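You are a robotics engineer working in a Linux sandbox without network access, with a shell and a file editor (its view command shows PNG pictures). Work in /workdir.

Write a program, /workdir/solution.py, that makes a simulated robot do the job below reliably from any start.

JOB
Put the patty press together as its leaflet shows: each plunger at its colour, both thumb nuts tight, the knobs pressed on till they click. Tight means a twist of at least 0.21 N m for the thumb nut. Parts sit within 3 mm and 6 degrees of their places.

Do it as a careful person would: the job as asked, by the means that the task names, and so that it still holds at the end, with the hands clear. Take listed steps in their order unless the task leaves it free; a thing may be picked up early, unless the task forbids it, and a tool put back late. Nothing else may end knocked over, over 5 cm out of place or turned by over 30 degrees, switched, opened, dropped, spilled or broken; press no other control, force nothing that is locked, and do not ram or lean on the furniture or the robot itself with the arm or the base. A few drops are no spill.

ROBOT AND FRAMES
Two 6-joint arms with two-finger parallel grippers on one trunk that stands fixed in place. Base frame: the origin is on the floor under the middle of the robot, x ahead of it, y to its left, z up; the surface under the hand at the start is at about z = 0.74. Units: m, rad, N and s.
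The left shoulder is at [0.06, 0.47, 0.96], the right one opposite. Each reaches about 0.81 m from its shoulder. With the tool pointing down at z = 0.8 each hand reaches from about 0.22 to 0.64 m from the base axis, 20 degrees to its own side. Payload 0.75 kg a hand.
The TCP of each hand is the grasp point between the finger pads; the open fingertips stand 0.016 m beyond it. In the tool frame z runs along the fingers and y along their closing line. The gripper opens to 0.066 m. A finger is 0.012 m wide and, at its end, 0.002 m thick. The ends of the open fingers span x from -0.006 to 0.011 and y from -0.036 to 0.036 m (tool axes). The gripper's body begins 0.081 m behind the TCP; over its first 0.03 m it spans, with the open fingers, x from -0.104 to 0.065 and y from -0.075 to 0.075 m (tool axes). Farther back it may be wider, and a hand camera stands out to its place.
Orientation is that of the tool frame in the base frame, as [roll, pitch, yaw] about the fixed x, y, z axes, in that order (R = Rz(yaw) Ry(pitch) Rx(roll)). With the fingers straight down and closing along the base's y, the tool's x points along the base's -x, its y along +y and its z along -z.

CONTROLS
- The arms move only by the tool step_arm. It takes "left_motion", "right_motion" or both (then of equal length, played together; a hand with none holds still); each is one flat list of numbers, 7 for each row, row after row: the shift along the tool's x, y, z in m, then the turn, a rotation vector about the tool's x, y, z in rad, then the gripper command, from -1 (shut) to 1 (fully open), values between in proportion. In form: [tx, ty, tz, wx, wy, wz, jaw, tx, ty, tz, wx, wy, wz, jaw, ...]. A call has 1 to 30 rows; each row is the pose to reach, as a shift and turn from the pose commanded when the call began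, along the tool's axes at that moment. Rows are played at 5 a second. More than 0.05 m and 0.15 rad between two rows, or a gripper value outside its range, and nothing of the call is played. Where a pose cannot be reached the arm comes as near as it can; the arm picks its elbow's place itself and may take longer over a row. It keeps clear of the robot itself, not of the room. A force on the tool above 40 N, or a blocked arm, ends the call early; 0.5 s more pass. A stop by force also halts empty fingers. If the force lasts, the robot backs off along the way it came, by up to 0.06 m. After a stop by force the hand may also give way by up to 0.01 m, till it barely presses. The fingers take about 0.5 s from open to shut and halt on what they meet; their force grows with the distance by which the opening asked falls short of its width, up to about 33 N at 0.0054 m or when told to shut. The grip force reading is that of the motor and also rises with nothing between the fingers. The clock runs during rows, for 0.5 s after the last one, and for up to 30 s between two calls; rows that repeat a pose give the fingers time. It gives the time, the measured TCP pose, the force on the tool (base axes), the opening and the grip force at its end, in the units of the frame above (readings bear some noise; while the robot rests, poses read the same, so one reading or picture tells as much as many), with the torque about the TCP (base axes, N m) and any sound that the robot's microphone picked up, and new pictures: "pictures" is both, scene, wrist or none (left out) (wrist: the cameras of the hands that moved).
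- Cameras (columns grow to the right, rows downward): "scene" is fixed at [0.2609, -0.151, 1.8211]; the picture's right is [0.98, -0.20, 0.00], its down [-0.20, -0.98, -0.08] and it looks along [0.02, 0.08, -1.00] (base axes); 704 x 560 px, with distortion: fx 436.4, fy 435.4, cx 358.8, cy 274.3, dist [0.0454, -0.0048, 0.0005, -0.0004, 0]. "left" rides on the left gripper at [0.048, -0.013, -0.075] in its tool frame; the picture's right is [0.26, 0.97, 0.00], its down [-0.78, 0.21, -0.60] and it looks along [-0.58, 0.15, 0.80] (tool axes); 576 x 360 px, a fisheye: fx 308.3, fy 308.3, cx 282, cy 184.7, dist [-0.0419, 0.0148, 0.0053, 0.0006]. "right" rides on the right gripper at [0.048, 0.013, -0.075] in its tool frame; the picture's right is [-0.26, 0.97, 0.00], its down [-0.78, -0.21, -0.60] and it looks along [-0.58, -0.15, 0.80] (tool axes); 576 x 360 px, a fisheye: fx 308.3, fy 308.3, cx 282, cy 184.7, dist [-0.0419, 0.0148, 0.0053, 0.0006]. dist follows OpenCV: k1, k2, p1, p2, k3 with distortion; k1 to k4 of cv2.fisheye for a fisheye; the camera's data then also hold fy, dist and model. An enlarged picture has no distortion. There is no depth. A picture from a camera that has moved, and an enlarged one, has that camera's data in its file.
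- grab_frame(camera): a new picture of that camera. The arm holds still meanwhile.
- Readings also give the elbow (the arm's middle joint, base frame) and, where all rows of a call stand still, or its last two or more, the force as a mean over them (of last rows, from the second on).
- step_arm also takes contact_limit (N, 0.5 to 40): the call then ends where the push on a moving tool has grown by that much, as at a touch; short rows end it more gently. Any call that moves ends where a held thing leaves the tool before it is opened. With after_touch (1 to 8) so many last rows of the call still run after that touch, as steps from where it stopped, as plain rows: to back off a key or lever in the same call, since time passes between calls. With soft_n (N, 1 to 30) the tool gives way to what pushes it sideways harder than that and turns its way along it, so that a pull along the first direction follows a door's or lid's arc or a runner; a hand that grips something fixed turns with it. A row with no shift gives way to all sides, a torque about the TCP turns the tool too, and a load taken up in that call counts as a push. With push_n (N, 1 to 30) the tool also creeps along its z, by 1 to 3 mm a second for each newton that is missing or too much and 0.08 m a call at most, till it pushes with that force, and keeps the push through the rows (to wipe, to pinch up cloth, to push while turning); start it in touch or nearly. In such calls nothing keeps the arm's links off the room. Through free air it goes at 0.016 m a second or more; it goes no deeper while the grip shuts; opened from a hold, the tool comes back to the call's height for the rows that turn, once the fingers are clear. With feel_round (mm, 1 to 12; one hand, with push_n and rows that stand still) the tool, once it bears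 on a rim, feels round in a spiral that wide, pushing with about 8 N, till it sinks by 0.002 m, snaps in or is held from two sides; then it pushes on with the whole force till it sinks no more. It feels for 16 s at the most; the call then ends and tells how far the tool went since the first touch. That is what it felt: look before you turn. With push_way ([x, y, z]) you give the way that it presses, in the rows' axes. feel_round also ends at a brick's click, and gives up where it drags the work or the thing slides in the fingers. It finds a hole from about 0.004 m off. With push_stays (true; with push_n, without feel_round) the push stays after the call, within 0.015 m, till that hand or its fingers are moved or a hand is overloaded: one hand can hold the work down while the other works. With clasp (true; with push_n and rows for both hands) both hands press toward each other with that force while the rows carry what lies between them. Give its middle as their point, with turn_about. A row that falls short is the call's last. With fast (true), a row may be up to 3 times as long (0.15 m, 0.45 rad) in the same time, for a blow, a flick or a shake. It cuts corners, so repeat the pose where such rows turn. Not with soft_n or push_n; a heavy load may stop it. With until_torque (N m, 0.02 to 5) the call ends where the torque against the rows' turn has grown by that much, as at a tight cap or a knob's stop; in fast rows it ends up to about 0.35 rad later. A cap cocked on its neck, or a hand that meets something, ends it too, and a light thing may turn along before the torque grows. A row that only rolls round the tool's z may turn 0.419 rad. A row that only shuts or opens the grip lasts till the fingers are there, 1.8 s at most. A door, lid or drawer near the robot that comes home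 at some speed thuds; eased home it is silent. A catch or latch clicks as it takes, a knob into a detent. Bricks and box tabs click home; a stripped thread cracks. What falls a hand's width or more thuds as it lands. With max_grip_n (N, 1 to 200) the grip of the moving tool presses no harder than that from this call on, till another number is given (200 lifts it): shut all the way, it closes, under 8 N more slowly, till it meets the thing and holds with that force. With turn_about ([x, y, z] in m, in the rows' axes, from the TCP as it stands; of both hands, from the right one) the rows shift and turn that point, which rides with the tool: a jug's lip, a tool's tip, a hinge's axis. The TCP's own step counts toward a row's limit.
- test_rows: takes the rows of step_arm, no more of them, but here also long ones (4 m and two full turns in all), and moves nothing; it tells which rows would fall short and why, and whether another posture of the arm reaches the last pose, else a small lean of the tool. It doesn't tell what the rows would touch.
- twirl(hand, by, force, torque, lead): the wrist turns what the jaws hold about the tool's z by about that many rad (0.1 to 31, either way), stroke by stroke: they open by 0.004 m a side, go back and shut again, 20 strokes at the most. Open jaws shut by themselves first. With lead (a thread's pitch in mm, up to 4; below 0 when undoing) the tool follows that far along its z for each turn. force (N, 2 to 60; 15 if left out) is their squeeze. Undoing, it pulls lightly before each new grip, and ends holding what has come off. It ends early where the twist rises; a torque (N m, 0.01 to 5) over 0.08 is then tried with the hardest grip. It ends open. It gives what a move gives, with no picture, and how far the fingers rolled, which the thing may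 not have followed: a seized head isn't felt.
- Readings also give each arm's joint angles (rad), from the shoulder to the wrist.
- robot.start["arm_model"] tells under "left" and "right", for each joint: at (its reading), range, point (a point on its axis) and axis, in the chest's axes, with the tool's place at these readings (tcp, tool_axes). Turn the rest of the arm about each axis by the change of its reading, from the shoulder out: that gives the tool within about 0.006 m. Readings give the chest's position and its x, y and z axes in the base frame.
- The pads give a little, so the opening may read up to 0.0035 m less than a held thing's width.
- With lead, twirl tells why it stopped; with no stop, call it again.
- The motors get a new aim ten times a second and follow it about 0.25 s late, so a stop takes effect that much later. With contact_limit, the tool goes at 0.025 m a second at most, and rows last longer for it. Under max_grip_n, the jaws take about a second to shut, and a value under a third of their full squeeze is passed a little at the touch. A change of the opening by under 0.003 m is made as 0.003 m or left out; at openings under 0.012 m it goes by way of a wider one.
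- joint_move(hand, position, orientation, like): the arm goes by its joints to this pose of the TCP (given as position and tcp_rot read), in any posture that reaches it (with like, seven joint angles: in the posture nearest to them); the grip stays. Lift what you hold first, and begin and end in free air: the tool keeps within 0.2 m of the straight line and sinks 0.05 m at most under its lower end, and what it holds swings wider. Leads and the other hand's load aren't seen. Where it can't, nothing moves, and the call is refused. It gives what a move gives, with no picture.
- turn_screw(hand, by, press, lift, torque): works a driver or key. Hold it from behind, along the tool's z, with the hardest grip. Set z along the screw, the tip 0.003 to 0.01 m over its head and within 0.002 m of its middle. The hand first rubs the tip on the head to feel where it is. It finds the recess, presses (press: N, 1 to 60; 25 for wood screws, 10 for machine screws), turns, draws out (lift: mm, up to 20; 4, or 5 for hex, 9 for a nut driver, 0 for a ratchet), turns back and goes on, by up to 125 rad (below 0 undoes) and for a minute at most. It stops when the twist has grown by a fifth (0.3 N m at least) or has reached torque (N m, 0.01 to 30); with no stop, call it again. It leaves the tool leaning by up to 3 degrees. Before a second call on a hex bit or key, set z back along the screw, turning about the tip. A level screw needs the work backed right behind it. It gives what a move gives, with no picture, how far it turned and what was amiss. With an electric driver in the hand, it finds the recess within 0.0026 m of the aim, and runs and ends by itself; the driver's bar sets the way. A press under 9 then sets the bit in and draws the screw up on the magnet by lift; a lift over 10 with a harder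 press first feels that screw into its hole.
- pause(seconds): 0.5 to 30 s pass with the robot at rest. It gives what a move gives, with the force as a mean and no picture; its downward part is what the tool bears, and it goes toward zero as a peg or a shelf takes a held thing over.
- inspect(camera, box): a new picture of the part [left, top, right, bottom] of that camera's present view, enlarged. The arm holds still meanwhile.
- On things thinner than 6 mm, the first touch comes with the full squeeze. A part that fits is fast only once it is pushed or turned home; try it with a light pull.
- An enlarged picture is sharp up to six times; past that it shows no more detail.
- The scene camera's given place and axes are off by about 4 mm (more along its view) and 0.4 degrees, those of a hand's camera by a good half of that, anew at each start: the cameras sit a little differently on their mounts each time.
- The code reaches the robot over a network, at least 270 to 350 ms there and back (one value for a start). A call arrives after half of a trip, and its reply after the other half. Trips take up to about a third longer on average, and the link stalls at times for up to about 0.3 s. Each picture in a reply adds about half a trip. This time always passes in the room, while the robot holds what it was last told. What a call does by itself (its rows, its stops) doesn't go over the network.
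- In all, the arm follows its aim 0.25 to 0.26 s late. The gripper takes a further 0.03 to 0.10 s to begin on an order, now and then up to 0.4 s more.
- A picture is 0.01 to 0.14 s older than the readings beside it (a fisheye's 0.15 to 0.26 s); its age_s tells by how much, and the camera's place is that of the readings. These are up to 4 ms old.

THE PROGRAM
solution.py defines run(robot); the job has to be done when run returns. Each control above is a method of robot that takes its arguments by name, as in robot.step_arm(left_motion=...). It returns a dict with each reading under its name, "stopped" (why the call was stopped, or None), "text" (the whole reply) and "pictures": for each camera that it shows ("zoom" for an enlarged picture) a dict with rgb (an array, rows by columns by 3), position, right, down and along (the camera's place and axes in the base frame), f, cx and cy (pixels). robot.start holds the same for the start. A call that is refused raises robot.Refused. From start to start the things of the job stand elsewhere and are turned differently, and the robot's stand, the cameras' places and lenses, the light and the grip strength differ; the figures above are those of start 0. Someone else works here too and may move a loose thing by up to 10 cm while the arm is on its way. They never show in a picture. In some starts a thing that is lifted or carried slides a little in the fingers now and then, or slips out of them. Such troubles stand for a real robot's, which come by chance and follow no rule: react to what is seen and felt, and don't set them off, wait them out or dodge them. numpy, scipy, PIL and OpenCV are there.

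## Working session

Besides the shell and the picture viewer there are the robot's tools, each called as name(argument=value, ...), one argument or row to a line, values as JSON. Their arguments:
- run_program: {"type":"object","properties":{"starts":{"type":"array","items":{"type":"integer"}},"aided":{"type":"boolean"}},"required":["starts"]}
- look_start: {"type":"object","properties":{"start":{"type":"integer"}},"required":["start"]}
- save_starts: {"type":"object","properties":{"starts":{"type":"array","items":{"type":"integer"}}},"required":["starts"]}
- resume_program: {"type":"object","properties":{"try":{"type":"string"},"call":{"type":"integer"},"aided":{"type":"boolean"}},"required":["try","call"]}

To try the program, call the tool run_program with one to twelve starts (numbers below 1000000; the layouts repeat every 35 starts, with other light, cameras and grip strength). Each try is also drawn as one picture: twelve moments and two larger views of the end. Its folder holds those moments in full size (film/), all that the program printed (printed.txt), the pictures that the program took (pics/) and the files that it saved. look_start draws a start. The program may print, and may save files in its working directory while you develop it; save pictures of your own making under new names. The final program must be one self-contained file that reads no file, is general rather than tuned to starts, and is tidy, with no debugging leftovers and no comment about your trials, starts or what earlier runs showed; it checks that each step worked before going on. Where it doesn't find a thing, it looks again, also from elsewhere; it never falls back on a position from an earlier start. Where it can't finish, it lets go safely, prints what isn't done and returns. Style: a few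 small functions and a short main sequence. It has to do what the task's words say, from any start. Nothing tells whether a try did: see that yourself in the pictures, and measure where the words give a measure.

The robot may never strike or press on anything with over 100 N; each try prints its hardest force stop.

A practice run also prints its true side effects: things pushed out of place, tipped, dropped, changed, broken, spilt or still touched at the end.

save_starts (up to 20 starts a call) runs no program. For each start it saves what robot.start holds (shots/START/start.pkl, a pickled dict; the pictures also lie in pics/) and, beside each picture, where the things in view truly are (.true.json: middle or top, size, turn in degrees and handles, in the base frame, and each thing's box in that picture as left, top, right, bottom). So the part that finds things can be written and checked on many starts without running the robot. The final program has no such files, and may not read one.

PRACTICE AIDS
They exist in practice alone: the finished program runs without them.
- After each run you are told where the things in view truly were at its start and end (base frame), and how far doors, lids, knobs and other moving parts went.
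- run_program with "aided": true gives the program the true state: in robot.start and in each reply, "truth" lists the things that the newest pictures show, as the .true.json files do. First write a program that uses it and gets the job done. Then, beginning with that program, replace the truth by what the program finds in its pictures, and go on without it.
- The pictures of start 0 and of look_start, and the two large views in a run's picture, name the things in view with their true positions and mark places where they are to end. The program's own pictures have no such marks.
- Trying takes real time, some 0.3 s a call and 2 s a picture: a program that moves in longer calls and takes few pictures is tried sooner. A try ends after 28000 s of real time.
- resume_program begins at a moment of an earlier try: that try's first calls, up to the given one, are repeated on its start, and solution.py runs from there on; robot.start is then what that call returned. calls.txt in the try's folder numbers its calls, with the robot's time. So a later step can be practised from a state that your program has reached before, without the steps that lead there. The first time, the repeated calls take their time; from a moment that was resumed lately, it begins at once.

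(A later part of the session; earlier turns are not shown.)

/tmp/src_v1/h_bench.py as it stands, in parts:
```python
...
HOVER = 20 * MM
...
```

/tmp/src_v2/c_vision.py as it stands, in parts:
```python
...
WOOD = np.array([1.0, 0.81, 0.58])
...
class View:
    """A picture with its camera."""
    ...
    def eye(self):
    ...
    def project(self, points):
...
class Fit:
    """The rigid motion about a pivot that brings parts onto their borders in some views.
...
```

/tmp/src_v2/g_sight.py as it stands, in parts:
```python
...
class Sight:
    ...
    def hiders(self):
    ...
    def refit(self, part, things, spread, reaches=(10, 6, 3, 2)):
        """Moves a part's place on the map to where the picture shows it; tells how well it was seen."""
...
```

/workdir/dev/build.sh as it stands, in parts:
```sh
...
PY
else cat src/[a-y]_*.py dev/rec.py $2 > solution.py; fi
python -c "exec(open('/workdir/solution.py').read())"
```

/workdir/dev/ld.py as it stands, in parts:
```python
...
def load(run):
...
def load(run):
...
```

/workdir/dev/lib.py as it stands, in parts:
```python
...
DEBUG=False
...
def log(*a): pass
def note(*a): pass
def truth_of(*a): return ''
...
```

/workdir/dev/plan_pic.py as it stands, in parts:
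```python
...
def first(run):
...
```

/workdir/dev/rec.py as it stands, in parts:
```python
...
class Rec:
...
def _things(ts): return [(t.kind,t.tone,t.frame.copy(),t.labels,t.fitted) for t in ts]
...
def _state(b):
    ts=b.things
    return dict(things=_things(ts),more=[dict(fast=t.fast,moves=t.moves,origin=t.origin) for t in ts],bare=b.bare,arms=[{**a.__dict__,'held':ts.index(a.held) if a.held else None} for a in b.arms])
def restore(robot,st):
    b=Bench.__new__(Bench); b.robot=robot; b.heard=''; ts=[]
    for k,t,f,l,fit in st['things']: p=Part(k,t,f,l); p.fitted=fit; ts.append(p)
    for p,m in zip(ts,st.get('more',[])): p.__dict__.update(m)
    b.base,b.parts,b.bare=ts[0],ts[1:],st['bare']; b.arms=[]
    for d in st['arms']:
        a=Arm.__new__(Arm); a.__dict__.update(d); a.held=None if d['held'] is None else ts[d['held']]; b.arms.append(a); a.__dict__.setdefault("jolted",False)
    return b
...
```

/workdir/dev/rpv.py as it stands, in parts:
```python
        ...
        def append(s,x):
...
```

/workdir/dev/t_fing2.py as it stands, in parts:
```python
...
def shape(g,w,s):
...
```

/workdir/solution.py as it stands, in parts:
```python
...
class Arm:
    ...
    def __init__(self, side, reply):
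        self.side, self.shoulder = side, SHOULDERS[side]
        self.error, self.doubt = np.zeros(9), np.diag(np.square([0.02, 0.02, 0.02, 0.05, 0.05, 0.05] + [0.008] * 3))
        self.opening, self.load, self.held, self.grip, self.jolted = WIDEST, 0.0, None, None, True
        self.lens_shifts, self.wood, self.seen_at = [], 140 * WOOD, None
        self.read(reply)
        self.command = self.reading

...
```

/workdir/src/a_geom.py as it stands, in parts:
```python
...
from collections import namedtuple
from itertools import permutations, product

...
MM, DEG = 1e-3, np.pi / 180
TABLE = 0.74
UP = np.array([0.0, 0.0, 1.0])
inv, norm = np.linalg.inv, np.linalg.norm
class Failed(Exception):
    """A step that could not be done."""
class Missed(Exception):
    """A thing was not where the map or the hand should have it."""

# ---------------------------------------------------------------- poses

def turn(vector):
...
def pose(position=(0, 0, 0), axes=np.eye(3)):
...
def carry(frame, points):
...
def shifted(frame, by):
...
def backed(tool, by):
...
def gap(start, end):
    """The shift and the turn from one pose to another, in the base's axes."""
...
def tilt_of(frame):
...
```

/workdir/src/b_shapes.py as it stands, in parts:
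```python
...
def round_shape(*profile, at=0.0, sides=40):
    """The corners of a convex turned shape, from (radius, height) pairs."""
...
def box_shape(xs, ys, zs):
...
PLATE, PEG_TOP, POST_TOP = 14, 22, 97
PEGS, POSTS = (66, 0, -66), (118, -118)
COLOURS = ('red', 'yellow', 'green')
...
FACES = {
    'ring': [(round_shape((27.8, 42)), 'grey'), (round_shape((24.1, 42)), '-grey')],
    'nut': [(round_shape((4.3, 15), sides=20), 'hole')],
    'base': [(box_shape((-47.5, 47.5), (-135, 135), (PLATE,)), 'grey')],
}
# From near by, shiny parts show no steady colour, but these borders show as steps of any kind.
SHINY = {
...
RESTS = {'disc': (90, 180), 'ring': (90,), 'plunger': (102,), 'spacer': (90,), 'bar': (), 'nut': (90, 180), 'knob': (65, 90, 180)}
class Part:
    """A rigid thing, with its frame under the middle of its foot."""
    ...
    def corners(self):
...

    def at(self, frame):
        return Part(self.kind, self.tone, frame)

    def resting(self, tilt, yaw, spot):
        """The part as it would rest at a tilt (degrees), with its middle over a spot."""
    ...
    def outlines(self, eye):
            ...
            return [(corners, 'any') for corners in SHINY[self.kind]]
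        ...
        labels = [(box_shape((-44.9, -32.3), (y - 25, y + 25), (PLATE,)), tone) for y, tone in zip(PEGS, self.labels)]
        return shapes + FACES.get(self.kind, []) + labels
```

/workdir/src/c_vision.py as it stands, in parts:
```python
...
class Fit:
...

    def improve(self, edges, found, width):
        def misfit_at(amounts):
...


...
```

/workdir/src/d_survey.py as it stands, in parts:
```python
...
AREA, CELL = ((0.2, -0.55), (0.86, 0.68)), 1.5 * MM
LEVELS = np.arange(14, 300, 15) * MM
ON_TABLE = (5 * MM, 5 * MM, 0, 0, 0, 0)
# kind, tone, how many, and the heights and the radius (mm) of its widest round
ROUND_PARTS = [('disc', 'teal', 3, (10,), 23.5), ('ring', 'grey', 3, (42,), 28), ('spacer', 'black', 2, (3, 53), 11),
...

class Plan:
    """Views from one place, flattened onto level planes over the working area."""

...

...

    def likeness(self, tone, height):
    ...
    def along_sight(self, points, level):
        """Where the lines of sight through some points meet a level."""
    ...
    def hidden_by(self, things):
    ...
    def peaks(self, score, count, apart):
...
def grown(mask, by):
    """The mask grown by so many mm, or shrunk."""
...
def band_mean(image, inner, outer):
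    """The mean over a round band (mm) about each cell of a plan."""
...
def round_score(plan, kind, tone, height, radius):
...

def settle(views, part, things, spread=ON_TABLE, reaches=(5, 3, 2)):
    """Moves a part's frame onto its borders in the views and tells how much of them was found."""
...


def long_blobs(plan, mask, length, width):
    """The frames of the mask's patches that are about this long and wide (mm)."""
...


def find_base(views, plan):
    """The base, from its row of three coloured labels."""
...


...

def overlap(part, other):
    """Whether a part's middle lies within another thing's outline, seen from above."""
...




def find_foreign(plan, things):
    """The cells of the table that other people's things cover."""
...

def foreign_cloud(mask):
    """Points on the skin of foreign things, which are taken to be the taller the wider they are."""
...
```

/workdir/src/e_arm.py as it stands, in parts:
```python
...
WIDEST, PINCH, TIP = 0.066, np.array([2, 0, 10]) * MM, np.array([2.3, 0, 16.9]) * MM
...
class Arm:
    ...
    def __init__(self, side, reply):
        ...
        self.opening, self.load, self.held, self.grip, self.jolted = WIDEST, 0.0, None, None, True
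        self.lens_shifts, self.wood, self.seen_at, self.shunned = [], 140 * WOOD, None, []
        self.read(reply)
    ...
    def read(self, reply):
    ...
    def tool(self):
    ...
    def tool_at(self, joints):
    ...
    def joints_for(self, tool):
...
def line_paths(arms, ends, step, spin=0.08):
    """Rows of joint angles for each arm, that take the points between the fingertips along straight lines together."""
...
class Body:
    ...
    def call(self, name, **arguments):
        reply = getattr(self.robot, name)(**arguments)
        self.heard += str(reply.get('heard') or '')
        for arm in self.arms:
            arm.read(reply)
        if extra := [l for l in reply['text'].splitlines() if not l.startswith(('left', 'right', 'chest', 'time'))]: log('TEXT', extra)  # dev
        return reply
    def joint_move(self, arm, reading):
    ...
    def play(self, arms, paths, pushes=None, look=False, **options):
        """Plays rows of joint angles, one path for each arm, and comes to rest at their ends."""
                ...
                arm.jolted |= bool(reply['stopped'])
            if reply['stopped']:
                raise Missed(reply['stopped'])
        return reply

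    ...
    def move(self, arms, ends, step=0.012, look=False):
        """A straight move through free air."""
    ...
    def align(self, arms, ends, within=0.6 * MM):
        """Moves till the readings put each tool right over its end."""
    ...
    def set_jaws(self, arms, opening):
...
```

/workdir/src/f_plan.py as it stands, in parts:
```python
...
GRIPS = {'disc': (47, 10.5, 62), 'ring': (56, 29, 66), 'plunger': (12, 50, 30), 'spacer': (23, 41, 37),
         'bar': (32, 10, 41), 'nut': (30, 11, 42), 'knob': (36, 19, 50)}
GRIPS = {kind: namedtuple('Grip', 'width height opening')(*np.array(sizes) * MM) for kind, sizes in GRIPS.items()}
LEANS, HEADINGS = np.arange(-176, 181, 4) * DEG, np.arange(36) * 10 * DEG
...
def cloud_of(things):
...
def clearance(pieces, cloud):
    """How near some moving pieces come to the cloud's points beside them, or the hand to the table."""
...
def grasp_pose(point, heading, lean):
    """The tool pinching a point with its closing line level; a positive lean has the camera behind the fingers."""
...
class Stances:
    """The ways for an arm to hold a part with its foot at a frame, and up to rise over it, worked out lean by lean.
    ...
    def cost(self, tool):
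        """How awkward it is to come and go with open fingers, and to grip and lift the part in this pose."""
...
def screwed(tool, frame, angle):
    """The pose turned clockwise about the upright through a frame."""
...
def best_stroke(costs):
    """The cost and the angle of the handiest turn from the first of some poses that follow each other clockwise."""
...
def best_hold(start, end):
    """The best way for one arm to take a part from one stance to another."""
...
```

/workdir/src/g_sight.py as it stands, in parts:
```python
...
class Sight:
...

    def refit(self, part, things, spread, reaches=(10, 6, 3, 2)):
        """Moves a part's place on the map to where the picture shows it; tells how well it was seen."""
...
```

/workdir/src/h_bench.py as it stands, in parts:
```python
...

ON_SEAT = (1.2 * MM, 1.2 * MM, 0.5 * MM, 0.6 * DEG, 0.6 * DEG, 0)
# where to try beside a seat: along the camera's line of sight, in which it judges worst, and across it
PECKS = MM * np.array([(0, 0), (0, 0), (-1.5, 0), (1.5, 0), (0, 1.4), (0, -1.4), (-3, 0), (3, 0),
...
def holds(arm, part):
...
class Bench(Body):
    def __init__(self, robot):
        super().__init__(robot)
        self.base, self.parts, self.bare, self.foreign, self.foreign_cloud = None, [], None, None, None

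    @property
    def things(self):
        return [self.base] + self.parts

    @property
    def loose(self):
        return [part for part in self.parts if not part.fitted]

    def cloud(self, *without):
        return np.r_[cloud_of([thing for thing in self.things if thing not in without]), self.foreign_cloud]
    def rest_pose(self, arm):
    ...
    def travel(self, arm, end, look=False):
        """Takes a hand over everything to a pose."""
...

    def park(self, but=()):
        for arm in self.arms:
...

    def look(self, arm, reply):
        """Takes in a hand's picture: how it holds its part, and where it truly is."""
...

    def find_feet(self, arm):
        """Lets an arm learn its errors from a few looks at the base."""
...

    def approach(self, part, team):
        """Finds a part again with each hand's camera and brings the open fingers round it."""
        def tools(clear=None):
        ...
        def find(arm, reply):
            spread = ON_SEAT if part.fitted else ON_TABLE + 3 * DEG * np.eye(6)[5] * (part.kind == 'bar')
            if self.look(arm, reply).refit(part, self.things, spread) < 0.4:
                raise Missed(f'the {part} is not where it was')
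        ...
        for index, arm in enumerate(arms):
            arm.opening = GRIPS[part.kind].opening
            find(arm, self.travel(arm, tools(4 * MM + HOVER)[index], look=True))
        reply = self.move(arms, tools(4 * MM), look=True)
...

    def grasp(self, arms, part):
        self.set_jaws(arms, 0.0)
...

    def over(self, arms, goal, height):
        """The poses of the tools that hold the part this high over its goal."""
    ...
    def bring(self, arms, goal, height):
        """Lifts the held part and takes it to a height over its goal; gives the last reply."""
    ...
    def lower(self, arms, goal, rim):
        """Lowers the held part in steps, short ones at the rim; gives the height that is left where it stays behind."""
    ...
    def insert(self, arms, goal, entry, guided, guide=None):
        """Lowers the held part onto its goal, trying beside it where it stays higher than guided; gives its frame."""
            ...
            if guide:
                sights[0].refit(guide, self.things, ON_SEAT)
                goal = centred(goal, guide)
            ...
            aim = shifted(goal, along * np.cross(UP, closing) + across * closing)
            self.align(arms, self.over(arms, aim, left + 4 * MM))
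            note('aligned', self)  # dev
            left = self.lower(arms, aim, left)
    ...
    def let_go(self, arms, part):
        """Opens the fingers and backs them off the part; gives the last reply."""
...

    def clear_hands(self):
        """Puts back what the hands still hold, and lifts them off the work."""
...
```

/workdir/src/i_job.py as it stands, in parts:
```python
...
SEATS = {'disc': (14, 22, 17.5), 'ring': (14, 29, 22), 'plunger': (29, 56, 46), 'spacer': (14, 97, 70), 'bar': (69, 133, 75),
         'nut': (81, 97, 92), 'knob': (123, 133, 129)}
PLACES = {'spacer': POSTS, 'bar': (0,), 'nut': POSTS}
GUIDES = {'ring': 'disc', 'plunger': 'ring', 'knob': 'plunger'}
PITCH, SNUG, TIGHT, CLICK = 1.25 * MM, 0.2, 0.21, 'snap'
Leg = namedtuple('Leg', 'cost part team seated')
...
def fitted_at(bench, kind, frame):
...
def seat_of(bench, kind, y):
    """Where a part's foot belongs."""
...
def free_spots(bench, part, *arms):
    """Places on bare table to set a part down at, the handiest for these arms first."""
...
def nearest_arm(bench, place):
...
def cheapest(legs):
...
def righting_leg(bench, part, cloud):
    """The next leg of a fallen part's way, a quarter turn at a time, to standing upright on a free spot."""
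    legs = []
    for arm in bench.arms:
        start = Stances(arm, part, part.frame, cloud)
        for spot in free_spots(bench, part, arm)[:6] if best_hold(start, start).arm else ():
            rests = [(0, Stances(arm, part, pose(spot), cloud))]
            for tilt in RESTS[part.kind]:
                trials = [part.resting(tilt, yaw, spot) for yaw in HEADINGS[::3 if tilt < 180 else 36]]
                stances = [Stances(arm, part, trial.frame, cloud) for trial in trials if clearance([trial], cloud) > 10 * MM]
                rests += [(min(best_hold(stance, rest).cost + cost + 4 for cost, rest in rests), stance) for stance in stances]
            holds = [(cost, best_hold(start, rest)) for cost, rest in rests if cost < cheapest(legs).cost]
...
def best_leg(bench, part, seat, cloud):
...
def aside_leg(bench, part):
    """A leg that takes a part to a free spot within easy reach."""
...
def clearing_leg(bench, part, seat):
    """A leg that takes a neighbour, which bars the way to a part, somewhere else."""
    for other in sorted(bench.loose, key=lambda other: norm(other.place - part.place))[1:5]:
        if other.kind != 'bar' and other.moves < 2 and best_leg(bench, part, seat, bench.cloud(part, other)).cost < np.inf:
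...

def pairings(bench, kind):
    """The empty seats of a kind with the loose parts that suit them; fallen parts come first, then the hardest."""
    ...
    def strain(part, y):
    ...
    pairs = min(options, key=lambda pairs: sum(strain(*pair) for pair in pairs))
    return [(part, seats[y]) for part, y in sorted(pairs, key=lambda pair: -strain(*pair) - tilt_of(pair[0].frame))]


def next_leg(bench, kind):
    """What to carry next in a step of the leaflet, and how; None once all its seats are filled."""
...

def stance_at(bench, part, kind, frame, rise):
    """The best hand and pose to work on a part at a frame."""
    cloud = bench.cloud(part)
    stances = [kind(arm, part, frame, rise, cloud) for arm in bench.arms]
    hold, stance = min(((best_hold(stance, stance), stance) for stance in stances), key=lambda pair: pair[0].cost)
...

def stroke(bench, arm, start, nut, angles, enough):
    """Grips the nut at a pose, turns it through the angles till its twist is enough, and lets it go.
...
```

```bash
cd /workdir; python - <<'E'
def sub(f,a,b,n=1):
    s=open(f).read(); assert a in s,(f,a); open(f,'w').write(s.replace(a,b,n))
def between(f,a,b,new):
    s=open(f).read(); i=s.index(a); j=s.index(b,i) if b else len(s); open(f,'w').write(s[:i]+new+s[j:])
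f='src/a_geom.py'
sub(f,"from itertools","from contextlib import suppress\nfrom itertools")
f='src/b_shapes.py'
sub(f,"# From near by, shiny","""UNDERSIDES = {'disc': round_shape((4.3, 0), sides=20), 'nut': round_shape((8.7, 0), sides=20), 'knob': round_shape((4.2, 0), sides=20)}
# From near by, shiny""")
sub(f,"        return shapes + FACES.get(self.kind, []) + labels","""        if self.kind in UNDERSIDES and carry(inv(self.frame), eye)[2] < 0:
            return shapes + [(UNDERSIDES[self.kind], 'any')]
        return shapes + FACES.get(self.kind, []) + labels""")
sub(f,"    def at(self, frame):",'''    @property
    def freedom(self):
        """How far the part may be off its frame, in each of the six ways."""
        if self.fitted:
            return np.array([1.2 * MM, 1.2 * MM, 0.5 * MM, 0.6 * DEG, 0.6 * DEG, 0])
        askew, long = self.corners[:, 2].min() > TABLE + 8 * MM, self.lying or self.kind in ('bar', 'base')
        return np.r_[5 * MM, 5 * MM, askew * np.array([2 * MM, 3 * DEG, 3 * DEG]), long * 4 * DEG]

    def at(self, frame):''')

f='src/d_survey.py'
sub(f,"ON_TABLE = (5 * MM, 5 * MM, 0, 0, 0, 0)\n","")
between(f,"def settle(","def long_blobs",'''def settle(views, part, things, reaches=(5, 3, 2)):
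    """Moves a part's frame onto its borders in the views."""
    fit = Fit(views, [part], things + [part] * (part not in things), part.place.copy(), part.freedom, reaches)
    part.frame = fit.motion @ part.frame
    return fit


''')
between(f,"def find_base","def overlap",'''def find_base(plan):
    """The base, from its row of three coloured labels."""
    tones = [plan.likeness(tone, PLATE) for tone in COLOURS]
    row = cv2.morphologyEx(cv2.morphologyEx(1.0 * (sum(tones) > 0.5), cv2.MORPH_OPEN, np.ones((3, 3))),
                           cv2.MORPH_CLOSE, np.ones((15, 15)))
    found = []
    for frame in long_blobs(plan, row, 182, 13):
        for half_turn in (0, np.pi):
            middle = frame @ pose(axes=turn(UP * half_turn)) @ pose([39 * MM, 0, 0])
            spots = (carry(middle, [(-39 * MM, y * MM, 0) for y in PEGS])[:, :2] - plan.xy[0, 0]) / CELL
            labels = [COLOURS[np.argmax([like[tuple(spot.round().astype(int))] for like in tones])] for spot in spots]
            if len(set(labels)) == 3:
                found.append(Part('base', 'grey', middle, labels))
    return max(found, key=lambda base: settle(plan.views, base, []).quality, default=None)


def lacking(things, kind, tone):
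    return COUNTS.get(kind, 1) - sum((thing.kind, thing.tone) == (kind, tone) for thing in things)


def find_bar(plan, known):
    bars = [Part('bar', 'blue', frame) for frame in long_blobs(plan, plan.likeness('blue', 6) > 0.5, 270, 34)]
    return [bar for bar in bars if settle(plan.views, bar, known).quality > 0.5][:1]


def find_standing(plan, known, kind, tone, heights, radius):
    """The parts of one sort that stand on the table, upright or upside down, apart from the known things."""
    count, found = lacking(known, kind, tone), []
    scores = np.min([round_score(plan, kind, tone, height, radius) for height in heights], 0)
    for xy, score in plan.peaks(scores, COUNTS.get(kind, 1) + 4, 1.5 * radius * MM):
        part = Part(kind, tone, pose([*xy, TABLE]))
        if not any(overlap(part, other) for other in known):
            found.append((settle(plan.views, part, known).quality, score, part))
    found.sort(key=lambda entry: -entry[0] * entry[1])
    if DEBUG: print(kind, tone, [(round(float(s), 2), round(float(t), 2)) for s, t, _ in found])  # dev
    return [right_way_up(plan, part, known) for quality, _, part in found[:count] if quality > 0.4]


def right_way_up(plan, part, known):
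    """The part as it stands, or upside down if that explains the views better."""
    if part.kind not in UNDERSIDES:
        return part
    return max(part, part.resting(180, 0, part.place), key=lambda guess: settle(plan.views, guess, known).merit)


def find_fallen(plan, known, foreign, kind, tone):
    """A part that lies on its side or on the base, as the best way to explain a patch of its tone."""
    patches = (plan.likeness(tone, 0) > 0.5) & ~foreign & ~plan.hidden_by(known[tone != 'grey':])
    patches, guesses = grown(grown(grown(patches, 3), -6), 3), []
    for contour in cv2.findContours(patches.astype(np.uint8), cv2.RETR_EXTERNAL, cv2.CHAIN_APPROX_NONE)[0]:
        middle, radius = cv2.minEnclosingCircle(contour)
        if 10 * MM < radius * CELL < 65 * MM:
            guesses += rests_at(plan, Part(kind, tone, pose()), np.r_[plan.xy[0, 0] + CELL * np.array(middle[::-1]), TABLE], known[0])
    fits = [(settle(plan.views, guess, known, (8, 5, 3, 2)), guess) for guess in guesses]
    if DEBUG: print(kind, [(round(f.merit), round(f.quality, 2), round(tilt_of(g.frame) / DEG), g.place.round(3)) for f, g in sorted(fits, key=lambda pair: -pair[0].merit)[:4]])  # dev
    return [guess for fit, guess in sorted(fits, key=lambda pair: -pair[0].merit)[:1] if fit.quality > 0.55]


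def rests_at(plan, part, spot, base):
    """All the ways in which a part may rest, on the table or on the base, so that it is seen against a spot."""
    for tilt, floor in product((0, *RESTS[part.kind]), (TABLE, TABLE + PLATE * MM)):
        for yaw in np.arange(0, 360, 20 if tilt % 180 else 360) * DEG:
            middle = carry(part.resting(tilt, yaw, floor * UP).frame, part.height / 2 * UP)
            guess = part.resting(tilt, yaw, np.r_[plan.along_sight(spot, middle[2])[:2], floor])
            if overlap(guess, base, 0) == (floor > TABLE):
                yield guess


def find_parts(plan, known, foreign):
    """The parts that are not yet among the known things, of which the base is the first."""
    things = known + (find_bar(plan, known) if lacking(known, 'bar', 'blue') else [])
    for sort in ROUND_PARTS:
        things += find_standing(plan, things, *sort) if lacking(things, *sort[:2]) else []
    for kind, tone, _, _ in ROUND_PARTS:
        things += find_fallen(plan, things, foreign, kind, tone) if lacking(things, kind, tone) else []
    return things[len(known):]


''')
between(f,"def overlap","def find_foreign",'''def overlap(part, other, margin=5 * MM):
    """Whether a part's middle lies within another thing's outline, seen from above."""
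    middle = carry(part.frame, part.height / 2 * UP)
    return cv2.pointPolygonTest(cv2.convexHull(other.corners[:, :2].astype(np.float32)), tuple(middle[:2]), True) > -margin


''')
between(f,"# kind, tone, how many","class Plan",'''COUNTS, ALL_PARTS = {'disc': 3, 'ring': 3, 'spacer': 2, 'nut': 2}, 17
# kind, tone, and the heights and the radius (mm) of its widest round
ROUND_PARTS = [('disc', 'teal', (10,), 23.5), ('ring', 'grey', (42,), 28), ('spacer', 'black', (3, 53), 11),
               *[('plunger', tone, (8,), 23.5) for tone in COLOURS],
               *[('knob', tone, (20,), 18) for tone in COLOURS], ('nut', 'brass', (15,), 15)]


''')
f='src/c_vision.py'
sub(f,"    def improve(self",'''    @property
    def merit(self):
        """How many more of the expected points were found than missed."""
        return (2 * self.support - 1) @ self.seen

    def improve(self''')
f='src/g_sight.py'
between(f,"    def refit(",None,'''    def refit(self, part, things):
        """Moves a part's place on the map to where the picture shows it; tells how well it was seen."""
        before = part.frame
        quality = settle([self.view], part, self.hiders() + things, (10, 6, 3, 2)).quality
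        log('refit', str(part), quality, gap(before, part.frame) * ([1e3] * 3 + [1 / DEG] * 3))  # dev
        if quality < 0.4:
            part.frame = before
        return quality
''')
f='src/e_arm.py'
sub(f,"        reply = getattr(self.robot, name)(**arguments)\n","""        try:
            reply = getattr(self.robot, name)(**arguments)
        except self.robot.Refused as refusal:
            raise Missed(str(refusal)) from refusal
""")
sub(f,"""            if reply['stopped']:
                raise Missed(reply['stopped'])
""","""            if reply['stopped']:
                raise (Twisted if 'torque' in reply['stopped'] else Missed)(reply['stopped'])
""")
sub(f,"self.seen_at, self.shunned = [], 140 * WOOD, None, []","self.seen_at = [], 140 * WOOD, None\n        self.aim, self.shunned = None, []")
sub('src/a_geom.py','''# ---------------------------------------------------------------- poses''','''class Twisted(Missed):
    """A turn was ended by the twist against it."""


# ---------------------------------------------------------------- poses''')

f='src/h_bench.py'
sub(f,"ON_SEAT = (1.2 * MM, 1.2 * MM, 0.5 * MM, 0.6 * DEG, 0.6 * DEG, 0)\n","""# where a hand looks round from: its reach, its swing from the way to the base, its lean and its spin
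OUTLOOKS = [(0.4, 0, 0.17, 0), (0.5, 0, 0.35, 0.6), (0.52, 0, 0.1, -0.6), (0.5, 0.4, 0.1, 0), (0.3, 0.6, 0, 0), (0.3, -0.2, 0, 0)]
""")
between(f,"        self.base, self.parts, self.bare","    @property\n    def things","""        self.base, self.parts, self.bare = None, [], []
        self.foreign, self.foreign_cloud = np.zeros(Plan.xy.shape[:2], bool), np.zeros((0, 3))

""")
between(f,"    def park(","    def look(",'''    def resting(self, arm):
        return self.base is None or norm(gap(arm.tool, self.rest_pose(arm))[:3]) < 0.05

    def park(self, but=()):
        """Takes the hands out of the way; a joint move there puts a stopped arm's command right again."""
        for arm in self.arms:
            if arm not in but and not self.resting(arm):
                self.travel(arm, self.rest_pose(arm))
            if arm not in but and arm.jolted:
                self.joint_move(arm, self.rest_pose(arm))

    def overview(self):
        """Enlarged pictures of the whole working area from above."""
        self.park()
        whole = View(self.robot.grab_frame(camera='scene')['pictures']['scene'])
        xs, ys = (np.linspace(low, high, count) for low, high, count in zip(*AREA, (3, 5)))
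        views = []
        for x, y in product(zip(xs - 0.01, xs[1:] + 0.01), zip(ys - 0.01, ys[1:] + 0.01)):
            pixels = np.clip(whole.project(np.array(list(product(x, y, (TABLE, TABLE + 0.05))))), 0, whole.size)
            box = np.r_[pixels.min(0), pixels.max(0)].astype(int)
            if (box[2:] - box[:2]).min() > 30:
                views.append(View(self.robot.inspect(camera='scene', box=box.tolist())['pictures']['zoom'], whole.wood))
        return Plan(views)

    def survey(self):
        """Maps the base, the loose parts, the bare table and other people's things; the hands seek what is lacking."""
        plan = self.overview()
        self.base = self.base or find_base(plan)
        if self.base is None:
            raise Missed('the base is not in sight')
        self.parts = [part for part in self.parts if part.fitted or settle(plan.views, part, self.things).quality > 0.5]
        log('survey kept', len(self.parts))  # dev
        self.parts += find_parts(plan, self.things, self.foreign)
        self.bare = plan.xy[::12, ::12][band_mean(plan.likeness('wood', 0), 0, 45)[::12, ::12] > 0.85]
        log('survey', len(self.parts), self.base.place, [(str(p), tilt_of(p.frame) / DEG, p.place * 1e3) for p in self.loose if tilt_of(p.frame) > .1 or p.place[2] > TABLE + .005])  # dev
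        note('map', self.things)  # dev
        for arm, outlook in product(self.arms, OUTLOOKS):
            if len(self.parts) < ALL_PARTS and (sight := self.look_round(arm, *outlook)).found:
                self.parts += find_parts(Plan([sight.view]), self.things + sight.hiders(), self.foreign)
                log('search', len(self.parts))  # dev
        if len(self.parts) == ALL_PARTS or not self.foreign.any():
            self.foreign = find_foreign(plan, self.things)
            self.foreign_cloud = foreign_cloud(self.foreign)

''')
between(f,"    def find_feet(","    def approach(",'''    def look_round(self, arm, reach, swing, lean, spin):
        heading = np.arctan2(*(self.base.place - arm.shoulder)[1::-1]) + swing * np.sign(arm.shoulder[1])
        place = np.r_[arm.shoulder[:2] + reach * turn(UP * heading)[:2, 0], TABLE + 0.19]
        self.park(but=[arm])
        return self.look(arm, self.travel(arm, grasp_pose(place, heading + spin, lean), look=True))

    def find_feet(self):
        """Lets each arm learn its errors from a few looks at the base."""
        for arm in self.arms:
            for outlook in OUTLOOKS[:3] if arm.seen_at is None else ():
                self.look_round(arm, *outlook)

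''')
sub(f,"""            spread = ON_SEAT if part.fitted else ON_TABLE + 3 * DEG * np.eye(6)[5] * (part.kind == 'bar')
            if self.look(arm, reply).refit(part, self.things, spread) < 0.4:""","""            if self.look(arm, reply).refit(part, self.things) < 0.4:""")
sub(f,"            arm.opening = GRIPS[part.kind].opening\n            find(","            arm.opening, arm.aim = GRIPS[part.kind].opening, tools()[index]\n            find(")
sub(f,"refit(guide, self.things, ON_SEAT)","refit(guide, self.things)")
between(f,"    def grasp(","    def over(",'''    def pinch(self, arms, part):
        self.set_jaws(arms, 0.0)
        log('closed', [arm.width * 1e3 for arm in arms])  # dev
        if not all(holds(arm, part) for arm in arms):
            raise Missed(f'the fingers missed the {part}')

    def grasp(self, arms, part):
        self.pinch(arms, part)
        part.origin = part.frame
        for arm in arms:
            arm.held, arm.grip = part, inv(arm.tool) @ part.frame

''')
sub(f,"            self.align(arms, self.over(arms, aim, left + 4 * MM))\n","            for arm, end in zip(arms, self.over(arms, goal, 0)):\n                arm.aim = end\n            self.align(arms, self.over(arms, aim, left + 4 * MM))\n")
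between(f,"    def clear_hands(",None,'''    def put_back(self, arms, part):
        self.move(arms, [shifted(arm.tool, 30 * MM * UP) for arm in arms])
        self.bring(arms, part.origin, HOVER)
        self.lower(arms, part.origin, 12 * MM)
        part.frame = part.origin

    def clear_hands(self):
        """Puts back what the hands still hold and lifts them off the work; they shun their last aims from now on."""
        arms = [arm for arm in self.arms if arm.held and holds(arm, arm.held)]
        if arms:
            with suppress(Missed):
                self.put_back(arms, arms[0].held)
        for arm in self.arms:
            if not self.resting(arm):
                arm.shunned += [arm.aim] * (arm.aim is not None)
                arm.held, arm.load, arm.aim = None, 0.0, None
                self.set_jaws([arm], min(WIDEST, max(arm.width + 10 * MM, arm.opening)))
                self.move([arm], [backed(arm.tool, 40 * MM)])
''')

f='src/i_job.py'
sub(f,"PITCH, SNUG, TIGHT, CLICK = 1.25 * MM, 0.2, 0.21, 'snap'","PITCH, TIGHT, CLICK, AWKWARD = 1.25 * MM, 0.25, 'snap', 10")
between(f,"def next_leg","def stance_at",'''def cut_off(bench, kind):
    """The loose parts that would be much harder to pick up after a step of the leaflet than before it."""
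    def effort(part, cloud):
        return min(best_hold(*[Stances(arm, part, part.frame, cloud)] * 2).cost for arm in bench.arms)
    before = bench.cloud(*bench.loose)
    after = np.r_[before, cloud_of([Part(kind, None, seat_of(bench, kind, y)) for y in PLACES.get(kind, PEGS)])]
    near = [part for part in bench.loose if part.kind not in (kind, 'bar') and not part.moves and overlap(part, bench.base, 0.14)]
    return [part for part in near if effort(part, after) > max(AWKWARD, effort(part, before) + 3)]


def options(bench, kind, pairs):
    """Legs that would serve a step, the most wanted first."""
    yield from (aside_leg(bench, part) for part in cut_off(bench, kind))
    yield from (best_leg(bench, part, seat, bench.cloud(part)) for part, seat in pairs)
    yield from (clearing_leg(bench, part, seat) for part, seat in pairs)


def next_leg(bench, kind):
    """What to carry next in a step of the leaflet, and how; None once all its seats are filled."""
    pairs, legs = pairings(bench, kind), []
    if not pairs:
        return None
    for leg in options(bench, kind, pairs):
        legs.append(leg)
        if leg.cost < AWKWARD + 15 * (not leg.seated):
            break
    leg = cheapest(legs)
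    if leg.cost == np.inf:
        raise Failed(f'no way was found to bring a {kind} to its place')
    log('plan', str(leg.part), leg.cost, [(hold.arm.side, np.arccos(-hold.tool[2, 2]) / DEG, np.arccos(-hold.end[2, 2]) / DEG, hold.arm.joints_for(hold.tool)[[2, 5]], hold.arm.joints_for(hold.end)[[2, 5]]) for hold in leg.team], 'relay' * (not leg.seated))  # dev
    return leg


def carry_out(bench, leg):
    """Takes a part along one leg of its way, and checks that it ends there."""
    part, arms = leg.part, [hold.arm for hold in leg.team]
    goal = leg.team[0].end @ inv(leg.team[0].tool) @ part.frame
    home, entry, guided = np.array(SEATS[part.kind] if leg.seated else (0, 0, 5)) * MM
    bench.approach(part, leg.team)
    bench.grasp(arms, part)
    bench.heard, part.moves = '', part.moves + 1
    try:
        reached = bench.insert(arms, goal, entry - home, guided - home, fitted_at(bench, GUIDES.get(part.kind), goal))
    finally:
        part.frame = goal
    note('state', bench)  # dev
    part.frame, part.fitted = reached if part.kind == 'nut' else shifted(reached, (goal - reached)[2, 3] * UP), leg.seated
    part.fast = CLICK in bench.heard
    reply = bench.let_go(arms, part)
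    quality = max([bench.look(arm, reply).refit(part, bench.things) for arm in arms])
    log('placed', str(part), gap(goal, reached)[:3] * 1e3, quality, truth_of(part.kind, goal))  # dev
    if quality < 0.3:
        part.fitted = part.fast
        raise Missed(f'the {part} is not where it was put')


''')
sub(f,"stances = [kind(arm, part, frame, rise, cloud) for arm in bench.arms]","stances = [kind(arm, part, frame, cloud, rise) for arm in bench.arms]")
between(f,"def stroke(",None,'''def stroke(bench, arm, nut, start, span):
    """Grips the nut at a pose and turns it by span at most; gives the angle, and whether its twist ended the turn."""
    bench.pinch([arm], nut)
    try:
        bench.play([arm], line_paths([arm], [screwed(start, nut.frame, span)], 10 * MM, 0.12), until_torque=TIGHT)
        angle, tight = span, False
    except Twisted:
        angle, tight = -gap(start, arm.tool)[5], True
    log('stroke', angle / DEG, tight, arm.torque, arm.width * 1e3, gap(screwed(start, nut.frame, angle), arm.tool)[:3] * 1e3, truth_of('nut', nut.frame))  # dev
    bench.set_jaws([arm], GRIPS['nut'].opening)
    return angle, tight


def tighten(bench, nut):
    """Runs a nut down its post till its twist stops the hand. It is fast once a fresh grip is soon stopped too."""
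    seat = pose([*nut.place[:2], TABLE + SEATS['nut'][0] * MM], nut.frame[:3, :3])
    hold, strokes = stance_at(bench, nut, Strokes, seat, 9 * MM)
    arm, grip = hold.arm, inv(hold.tool) @ seat
    span = best_stroke([strokes.cost(screwed(hold.tool, seat, angle)) for angle in HEADINGS[:14]])[1]
    log('tighten', arm.side, -np.arcsin(hold.tool[2, 0]) / DEG, span / DEG, hold.cost)  # dev
    bench.approach(nut, [hold._replace(tool=nut.frame @ inv(grip))])
    turned, tight = 0.0, False
    while not tight and turned < 8 * 2 * np.pi:
        if turned:
            bench.play([arm], line_paths([arm], [nut.frame @ inv(grip)], 10 * MM, 0.12))
            bench.align([arm], [nut.frame @ inv(grip)], 1.2 * MM)
        angle, tight = stroke(bench, arm, nut, nut.frame @ inv(grip), span)
        turned += angle
        nut.frame = shifted(nut.frame, -min((nut.frame - seat)[2, 3], angle * PITCH / (2 * np.pi)) * UP)
    bench.let_go([arm], nut)
    bench.park()
    nut.fast = not tight or (turned < 45 * DEG and (nut.frame - seat)[2, 3] < 3 * MM)
    if not tight:
        print('A nut was run down, but did not feel tight.')


def press_on(bench, knob):
    """Grips a knob that rests on its plunger and presses it down, ever harder till it clicks."""
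    hold, _ = stance_at(bench, knob, Stances, knob.frame, 5 * MM)
    arm = hold.arm
    bench.approach(knob, [hold])
    bench.pinch([arm], knob)
    bench.heard, still = '', [arm.joints] * 2
    try:
        for force in range(4, 37, 4):
            if CLICK not in bench.heard:
                bench.play([arm], [still], [-force * UP] * 2)
                log('press', force, gap(arm.tool_at(still[0]), arm.tool)[:3] * 1e3, arm.width * 1e3, truth_of('knob', knob.frame))  # dev
    finally:
        knob.fast = CLICK in bench.heard
    bench.play([arm], [still])
    bench.let_go([arm], knob)
    if not knob.fast:
        raise Missed(f'the {knob} did not click')


def go_on(bench, kind):
    """Does the next thing in a step of the leaflet; tells whether there was one."""
    fasten = {'nut': tighten, 'knob': press_on}.get(kind)
    slack = [part for part in bench.parts if fasten and part.kind == kind and part.fitted and not part.fast]
    note('state', bench)  # dev
    if slack:
        fasten(bench, slack[0])
    elif leg := next_leg(bench, kind):
        carry_out(bench, leg)
        if not leg.seated:
            bench.survey()
    return bool(slack or leg)


def fit_all(bench, kind):
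    """Does one step of the leaflet, and starts it afresh from what is then seen whenever something goes amiss."""
    for attempt in range(7):
        try:
            if attempt:
                bench.clear_hands()
            bench.survey()
            bench.find_feet()
            if not all(go_on(bench, kind) for _ in range(16)):
                return
        except Missed as trouble:
            print(f'Looking again: {trouble}.')
            log('MISSED', trouble)  # dev
            note('state', bench)  # dev
            if sum('missing' in l for l in open('log.txt')) > 1: raise Failed('dev: missing twice')  # dev
    raise Failed(f'not every {kind} could be fitted')


def run(robot):
    robot = Rec(robot)  # dev
    bench, steps = Bench(robot), list(SEATS)
    try:
        while steps:
            fit_all(bench, steps[0])
            steps.pop(0)
        print('The patty press is put together.')
    except Failed as trouble:
        print(f'Stopped, as {trouble}. Not done: {", ".join(steps)}.')
        with suppress(Missed):
            bench.clear_hands()
    with suppress(Missed):
        bench.park()
''')
sub(f,"key=lambda pair: -strain(*pair) - tilt_of(pair[0].frame))","key=lambda pair: -strain(*pair) - tilt_of(pair[0].frame) - 50 * pair[0].place[2])")

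f='dev/rec.py'
sub(f,"ts=b.things\n","ts=b.things\n    if b.base is None: return None\n")
sub(f,"bare=b.bare,","bare=b.bare,foreign=np.packbits(b.foreign),")
sub(f,"b.arms=[]\n","b.arms=[]\n    sh=Plan.xy.shape[:2]; b.foreign=np.unpackbits(st['foreign'])[:sh[0]*sh[1]].reshape(sh)>0 if 'foreign' in st else np.zeros(sh,bool); b.foreign_cloud=foreign_cloud(b.foreign)\n")
sub(f,'a.__dict__.setdefault("jolted",False)','[a.__dict__.setdefault(*x) for x in (("jolted",False),("aim",None),("shunned",[]))]')
E
cd dev; cat > t_survey.py <<'E'
exec(open('lib.py').read())
import pickle,sys,time
M=pickle.load(open('/tmp/firsts.pkl','rb')); DEBUG=len(sys.argv)==2
for k in map(int,sys.argv[1:]):
    st,P,ts=M[k]; t=time.time(); plan=Plan([View(p) for p in P[1:]]); base=find_base(plan); parts=find_parts(plan,[base],np.zeros(Plan.xy.shape[:2],bool))
    err=[min(norm(p.place-t[2][:3,3]) for t in ts if t[:2]==(p.kind,p.tone))*1e3 for p in [base]+parts]
    fl=[(p.kind[0],round(settle(plan.views,p.resting(0,0,p.place*(1,1,0)+TABLE*UP),[base]).merit),round(settle(plan.views,p.resting(180,0,p.place*(1,1,0)+TABLE*UP),[base]).merit)) for p in parts if p.kind in UNDERSIDES]
    print(k,len(parts),'%.1f'%max(err),'%.0fs'%(time.time()-t),'flipped:',[str(p) for p in parts if tilt_of(p.frame)>.1],' '.join('%s%d/%d'%f for f in fl),flush=True)
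E
export OMP_NUM_THREADS=1; (python t_survey.py 0 1 2 3 4 5 6 7 8 9 > /tmp/p1.txt 2>&1 &  python t_survey.py 10 11 12 13 14 15 16 17 18 19 > /tmp/p2.txt 2>&1; wait); cat /tmp/p1.txt /tmp/p2.txt
```

```text
0 17 0.0 5s flipped: [] d103/79 d92/56 d53/41 k32/19 k52/29 k62/39 n38/11 n31/6
1 17 0.1 4s flipped: [] d158/106 d87/64 d46/34 k39/28 k48/26 k43/27 n81/19 n57/-2
2 17 1.1 5s flipped: [] d106/81 d148/100 d76/53 k29/17 k59/36 k59/41 n75/22 n108/24
3 17 0.1 4s flipped: [] d56/42 d51/39 d51/40 k45/33 k84/60 k80/54 n50/15 n66/27
4 17 0.0 5s flipped: [] d100/67 d97/72 d107/71 k57/44 k51/22 k55/36 n114/36 n73/22
5 17 0.0 5s flipped: [] d152/102 d103/66 d85/60 k45/26 k60/34 k87/53 n78/27 n64/15
6 17 0.1 4s flipped: [] d105/76 d43/29 d87/62 k34/22 k50/29 k65/41 n48/18 n33/6
7 17 0.1 5s flipped: [] d56/35 d56/34 d57/31 k60/44 k75/45 k109/73 n72/20 n70/21
8 17 0.0 5s flipped: [] d125/89 d124/88 d124/89 k32/22 k46/26 k66/45 n95/30 n76/21
9 17 0.0 5s flipped: [] d104/67 d88/52 d83/46 k60/44 k45/32 k69/42 n64/25 n85/27
10 17 0.1 4s flipped: [] d93/61 d152/117 d87/65 k34/23 k33/20 k36/24 n43/13 n77/21
11 17 0.6 5s flipped: [] d84/59 d78/53 d91/53 k81/51 k47/18 k67/50 n73/21 n85/7
12 17 0.0 5s flipped: [] d87/63 d66/45 d88/57 k92/58 k85/53 k106/71 n80/25 n68/18
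13 17 0.1 5s flipped: [] d92/55 d63/39 d73/49 k76/71 k66/51 k91/59 n70/15 n35/8
14 17 0.0 4s flipped: [] d133/87 d70/44 d107/73 k63/40 k54/35 k67/36 n74/19 n50/13
15 17 0.1 4s flipped: [] d99/75 d73/58 d78/54 k113/77 k81/52 k89/73 n44/14 n44/14
16 17 0.0 4s flipped: [] d42/30 d130/98 d70/40 k35/23 k63/39 k46/37 n83/24 n42/11
17 17 0.1 5s flipped: [] d107/73 d96/60 d93/68 k53/30 k43/22 k60/35 n72/21 n36/9
18 17 0.1 5s flipped: [] d49/37 d48/36 d88/59 k79/58 k78/53 k86/57 n56/22 n44/13
19 17 0.0 4s flipped: [] d99/73 d147/112 d80/60 k55/32 k39/14 k88/51 n73/21 n37/11
```

```bash
cd /workdir; python - <<'E'
def between(f,a,b,new):
    s=open(f).read(); i=s.index(a); j=s.index(b,i) if b else len(s); open(f,'w').write(s[:i]+new+s[j:])
between('src/i_job.py',"    for other in sorted(bench.loose","def pairings",'''    legs = []
    for other in sorted(bench.loose, key=lambda other: norm(other.place - part.place))[1:5]:
        if other.kind != 'bar' and other.moves < 2 and norm(other.place - part.place) < 0.2:
            leg = aside_leg(bench, other)
            legs.append(leg._replace(cost=leg.cost + 3 + best_leg(bench, part, seat, bench.cloud(part, other)).cost))
    return cheapest(legs)


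''')
E
cat > dev/e11.py <<'E'
def topple_leg(b,part,tilt):
    legs=[]; cloud=b.cloud(part)
    for arm in b.arms:
        start=Stances(arm,part,part.frame,cloud)
        for spot in free_spots(b,part,arm)[:5] if best_hold(start,start).arm else ():
            for yaw in HEADINGS[::3 if tilt<180 else 36]:
                t=part.resting(tilt,yaw,spot)
                if clearance([t],cloud)>.01:
                    h=best_hold(start,Stances(arm,part,t.frame,cloud)); legs.append(Leg(h.cost,part,[h],False))
    return cheapest(legs)
def true_near(kind,p):
    return truth_of(kind,pose(carry(p.frame,p.height/2*UP)))
def redetect(b,part):
    b.parts.remove(part); note('expect',_things([part])); old=list(b.parts); b.survey()
    new=[p for p in b.parts if p not in old and (p.kind,p.tone)==(part.kind,part.tone)]
    log('EXPECT',str(part),tilt_of(part.frame)/DEG,part.place*1e3,part.frame[:3,2],true_near(part.kind,part))
    for p in new: log('   FOUND',tilt_of(p.frame)/DEG,p.place*1e3,p.frame[:3,2])
    if new: return new[0]
    b.parts.append(part); return part
def run(robot):
    robot=Rec(robot); b=Bench(robot); b.survey()
    seed=int(abs(b.base.place[1])*1e4); arm=b.arms[1]
    if HANDS:
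        whole=View(robot.grab_frame(camera='scene')['pictures']['scene'])
        for roll in (0,90,-90,150):
            t=grasp_pose(np.array([.56,-.25,1.17]),.45,85*DEG)@pose(axes=turn(UP*roll*DEG)); b.joint_move(arm,t); b.set_jaws([arm],.066 if roll else .03)
            px=np.clip(whole.project(carry(t,box_shape((-110,110),(-110,110),(-290,30)))),0,whole.size)
            robot.inspect(camera='scene',box=np.r_[px.min(0),px.max(0)].astype(int).tolist()); note('hand',arm.reading,arm.width)
        b.joint_move(arm,b.rest_pose(arm))
    b.find_feet()
    for kind in KINDS:
        try:
            part=min((p for p in b.loose if p.kind==kind),key=lambda p:norm(p.place-nearest_arm(b,p.place).shoulder))
            for tilt in RESTS[kind][-2:]:
                leg=topple_leg(b,part,tilt)
                log('TOPPLE',kind,tilt,leg.cost,[(h.arm.side,np.arccos(-h.tool[2,2])/DEG,np.arccos(-h.end[2,2])/DEG) for h in leg.team])
                if leg.cost==np.inf: break
                carry_out(b,leg); part=redetect(b,part)
            for _ in range(4):
                if tilt_of(part.frame)<.5: break
                leg=righting_leg(b,part,b.cloud(part))
                log('RIGHT',kind,leg.cost,[(h.arm.side,np.arccos(-h.tool[2,2])/DEG,np.arccos(-h.end[2,2])/DEG) for h in leg.team])
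                if leg.cost==np.inf: break
                carry_out(b,leg); part=redetect(b,part)
        except Missed as e:
            log('MISSED',e); b.clear_hands(); b.survey()
    b.park()
HANDS=True; KINDS=['disc','ring','plunger','spacer','nut','knob']
E
dev/build.sh dev dev/e11.py
```

```text
(no output)
```

run_program(
  starts=[6,13],
  aided=true,
)

```text
start 6: the program crashed; ended at 867 s after 297 calls; force stops 1, the hardest at 41 N; side effects: none; picture: runs/020_start6/film.png
truly, at the start (base frame, m): ejector disc middle [0.3, 0.324, 0.747], turned -16.0 degrees; mould ring middle [0.32, 0.197, 0.761], turned 2.0 degrees; red plunger middle [0.438, -0.208, 0.792], turned 64.0 degrees; ejector disc middle [0.466, 0.319, 0.747], turned -83.0 degrees; mould ring middle [0.455, 0.168, 0.761], turned -72.0 degrees; yellow plunger middle [0.301, -0.219, 0.792], turned -117.0 degrees; ejector disc middle [0.612, -0.12, 0.747], turned -81.0 degrees; mould ring middle [0.611, 0.111, 0.761], turned -149.0 degrees; green plunger middle [0.518, -0.215, 0.792], turned -91.0 degrees; bridge bar middle [0.365, -0.007, 0.746], turned -93.0 degrees; spacer tube middle [0.527, 0.175, 0.767], turned -94.0 degrees; spacer tube middle [0.544, -0.29, 0.767], turned 48.0 degrees; red plunger knob middle [0.306, -0.337, 0.753], turned 23.0 degrees; yellow plunger knob middle [0.454, -0.296, 0.753], turned 167.0 degrees; green plunger knob middle [0.62, -0.248, 0.753], turned -54.0 degrees; thumb nut middle [0.306, 0.121, 0.747], turned 100.0 degrees
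truly, at the end (base frame, m): ejector disc middle [0.285, 0.323, 0.747], turned -77.0 degrees; mould ring middle [0.292, -0.045, 0.768], turned -150.0 degrees; red plunger middle [0.438, -0.208, 0.792], turned 64.0 degrees; ejector disc middle [0.466, 0.319, 0.747], turned -83.0 degrees; mould ring middle [0.455, 0.168, 0.761], turned -72.0 degrees; yellow plunger middle [0.301, -0.219, 0.792], turned -117.0 degrees; ejector disc middle [0.612, -0.12, 0.747], turned -81.0 degrees; mould ring middle [0.611, 0.111, 0.761], turned -149.0 degrees; green plunger middle [0.518, -0.215, 0.792], turned -91.0 degrees; bridge bar middle [0.365, -0.007, 0.746], turned -93.0 degrees; spacer tube middle [0.527, 0.175, 0.767], turned -94.0 degrees; spacer tube middle [0.544, -0.29, 0.767], turned 48.0 degrees; red plunger knob middle [0.306, -0.337, 0.753], turned 23.0 degrees; yellow plunger knob middle [0.454, -0.296, 0.753], turned 167.0 degrees; green plunger knob middle [0.62, -0.248, 0.753], turned -54.0 degrees; thumb nut middle [0.306, 0.121, 0.747], turned 100.0 degrees
Traceback (most recent call last):
  File "solution.py", line 1680, in run
    carry_out(b,leg); part=redetect(b,part)
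    ~~~~~~~~~^^^^^^^
  File "solution.py", line 1459, in carry_out
    bench.approach(part, leg.team)
    ~~~~~~~~~~~~~~^^^^^^^^^^^^^^^^
  File "solution.py", line 1204, in approach
    find(arm, reply)
    ~~~~^^^^^^^^^^^^
  File "solution.py", line 1195, in find
    if self.look(arm, reply).refit(part, self.things) < 0.4:
       ~~~~~~~~~^^^^^^^^^^^^
  File "solution.py", line 1171, in look
    sight.found = sight.locate(self.things, arm.seen_at is None) or sight.locate(self.things, True)
                  ~~~~~~~~~~~~^^^^^^^^^^^^^^^^^^^^^^^^^^^^^^^^^^
  File "solution.py", line 1058, in locate
    fit = Fit([self.view], marks, self.hiders() + things, arm.tool[:3, 3], np.linalg.cholesky(prior), reaches)
                                                                           ~~~~~~~~~~~~~~~~~~^^^^^^^
numpy.linalg.LinAlgError: Matrix is not positive definite

start 13: the program ran to its end; ended at 532 s after 236 calls; force stops 0; side effects: none; picture: runs/020_start13/film.png
truly, at the start (base frame, m): ejector disc middle [0.386, 0.421, 0.747], turned 25.0 degrees; mould ring middle [0.345, 0.271, 0.761], turned -110.0 degrees; red plunger middle [0.421, -0.122, 0.792], turned 91.0 degrees; ejector disc middle [0.552, 0.325, 0.747], turned 91.0 degrees; mould ring middle [0.293, 0.171, 0.761], turned 163.0 degrees; yellow plunger middle [0.308, -0.126, 0.792], turned 168.0 degrees; ejector disc middle [0.648, 0.316, 0.747], turned -30.0 degrees; mould ring middle [0.599, 0.031, 0.761], turned 166.0 degrees; green plunger middle [0.517, -0.116, 0.792], turned -132.0 degrees; bridge bar middle [0.384, 0.075, 0.746], turned -91.0 degrees; spacer tube middle [0.566, 0.213, 0.767], turned 174.0 degrees; spacer tube middle [0.598, -0.083, 0.767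], turned 101.0 degrees; red plunger knob middle [0.311, -0.232, 0.753], turned -65.0 degrees; yellow plunger knob middle [0.393, -0.239, 0.753], turned -91.0 degrees; green plunger knob middle [0.657, -0.069, 0.753], turned 19.0 degrees; thumb nut middle [0.275, 0.301, 0.747], turned 171.0 degrees
truly, at the end (base frame, m): ejector disc middle [0.328, 0.358, 0.747], turned -53.0 degrees; mould ring middle [0.398, 0.291, 0.768], turned 118.0 degrees; red plunger middle [0.421, -0.122, 0.792], turned 91.0 degrees; ejector disc middle [0.552, 0.325, 0.747], turned 91.0 degrees; mould ring middle [0.293, 0.171, 0.761], turned 163.0 degrees; yellow plunger middle [0.308, -0.126, 0.792], turned 168.0 degrees; ejector disc middle [0.648, 0.316, 0.747], turned -30.0 degrees; mould ring middle [0.599, 0.031, 0.761], turned 166.0 degrees; green plunger middle [0.517, -0.116, 0.792], turned -132.0 degrees; bridge bar middle [0.384, 0.075, 0.746], turned -91.0 degrees; spacer tube middle [0.568, 0.212, 0.767], turned 174.0 degrees; spacer tube middle [0.598, -0.083, 0.767], turned 101.0 degrees; red plunger knob middle [0.311, -0.232, 0.753], turned -65.0 degrees; yellow plunger knob middle [0.393, -0.239, 0.753], turned -91.0 degrees; green plunger knob middle [0.657, -0.069, 0.753], turned 19.0 degrees; thumb nut middle [0.275, 0.301, 0.747], turned 171.0 degrees
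```

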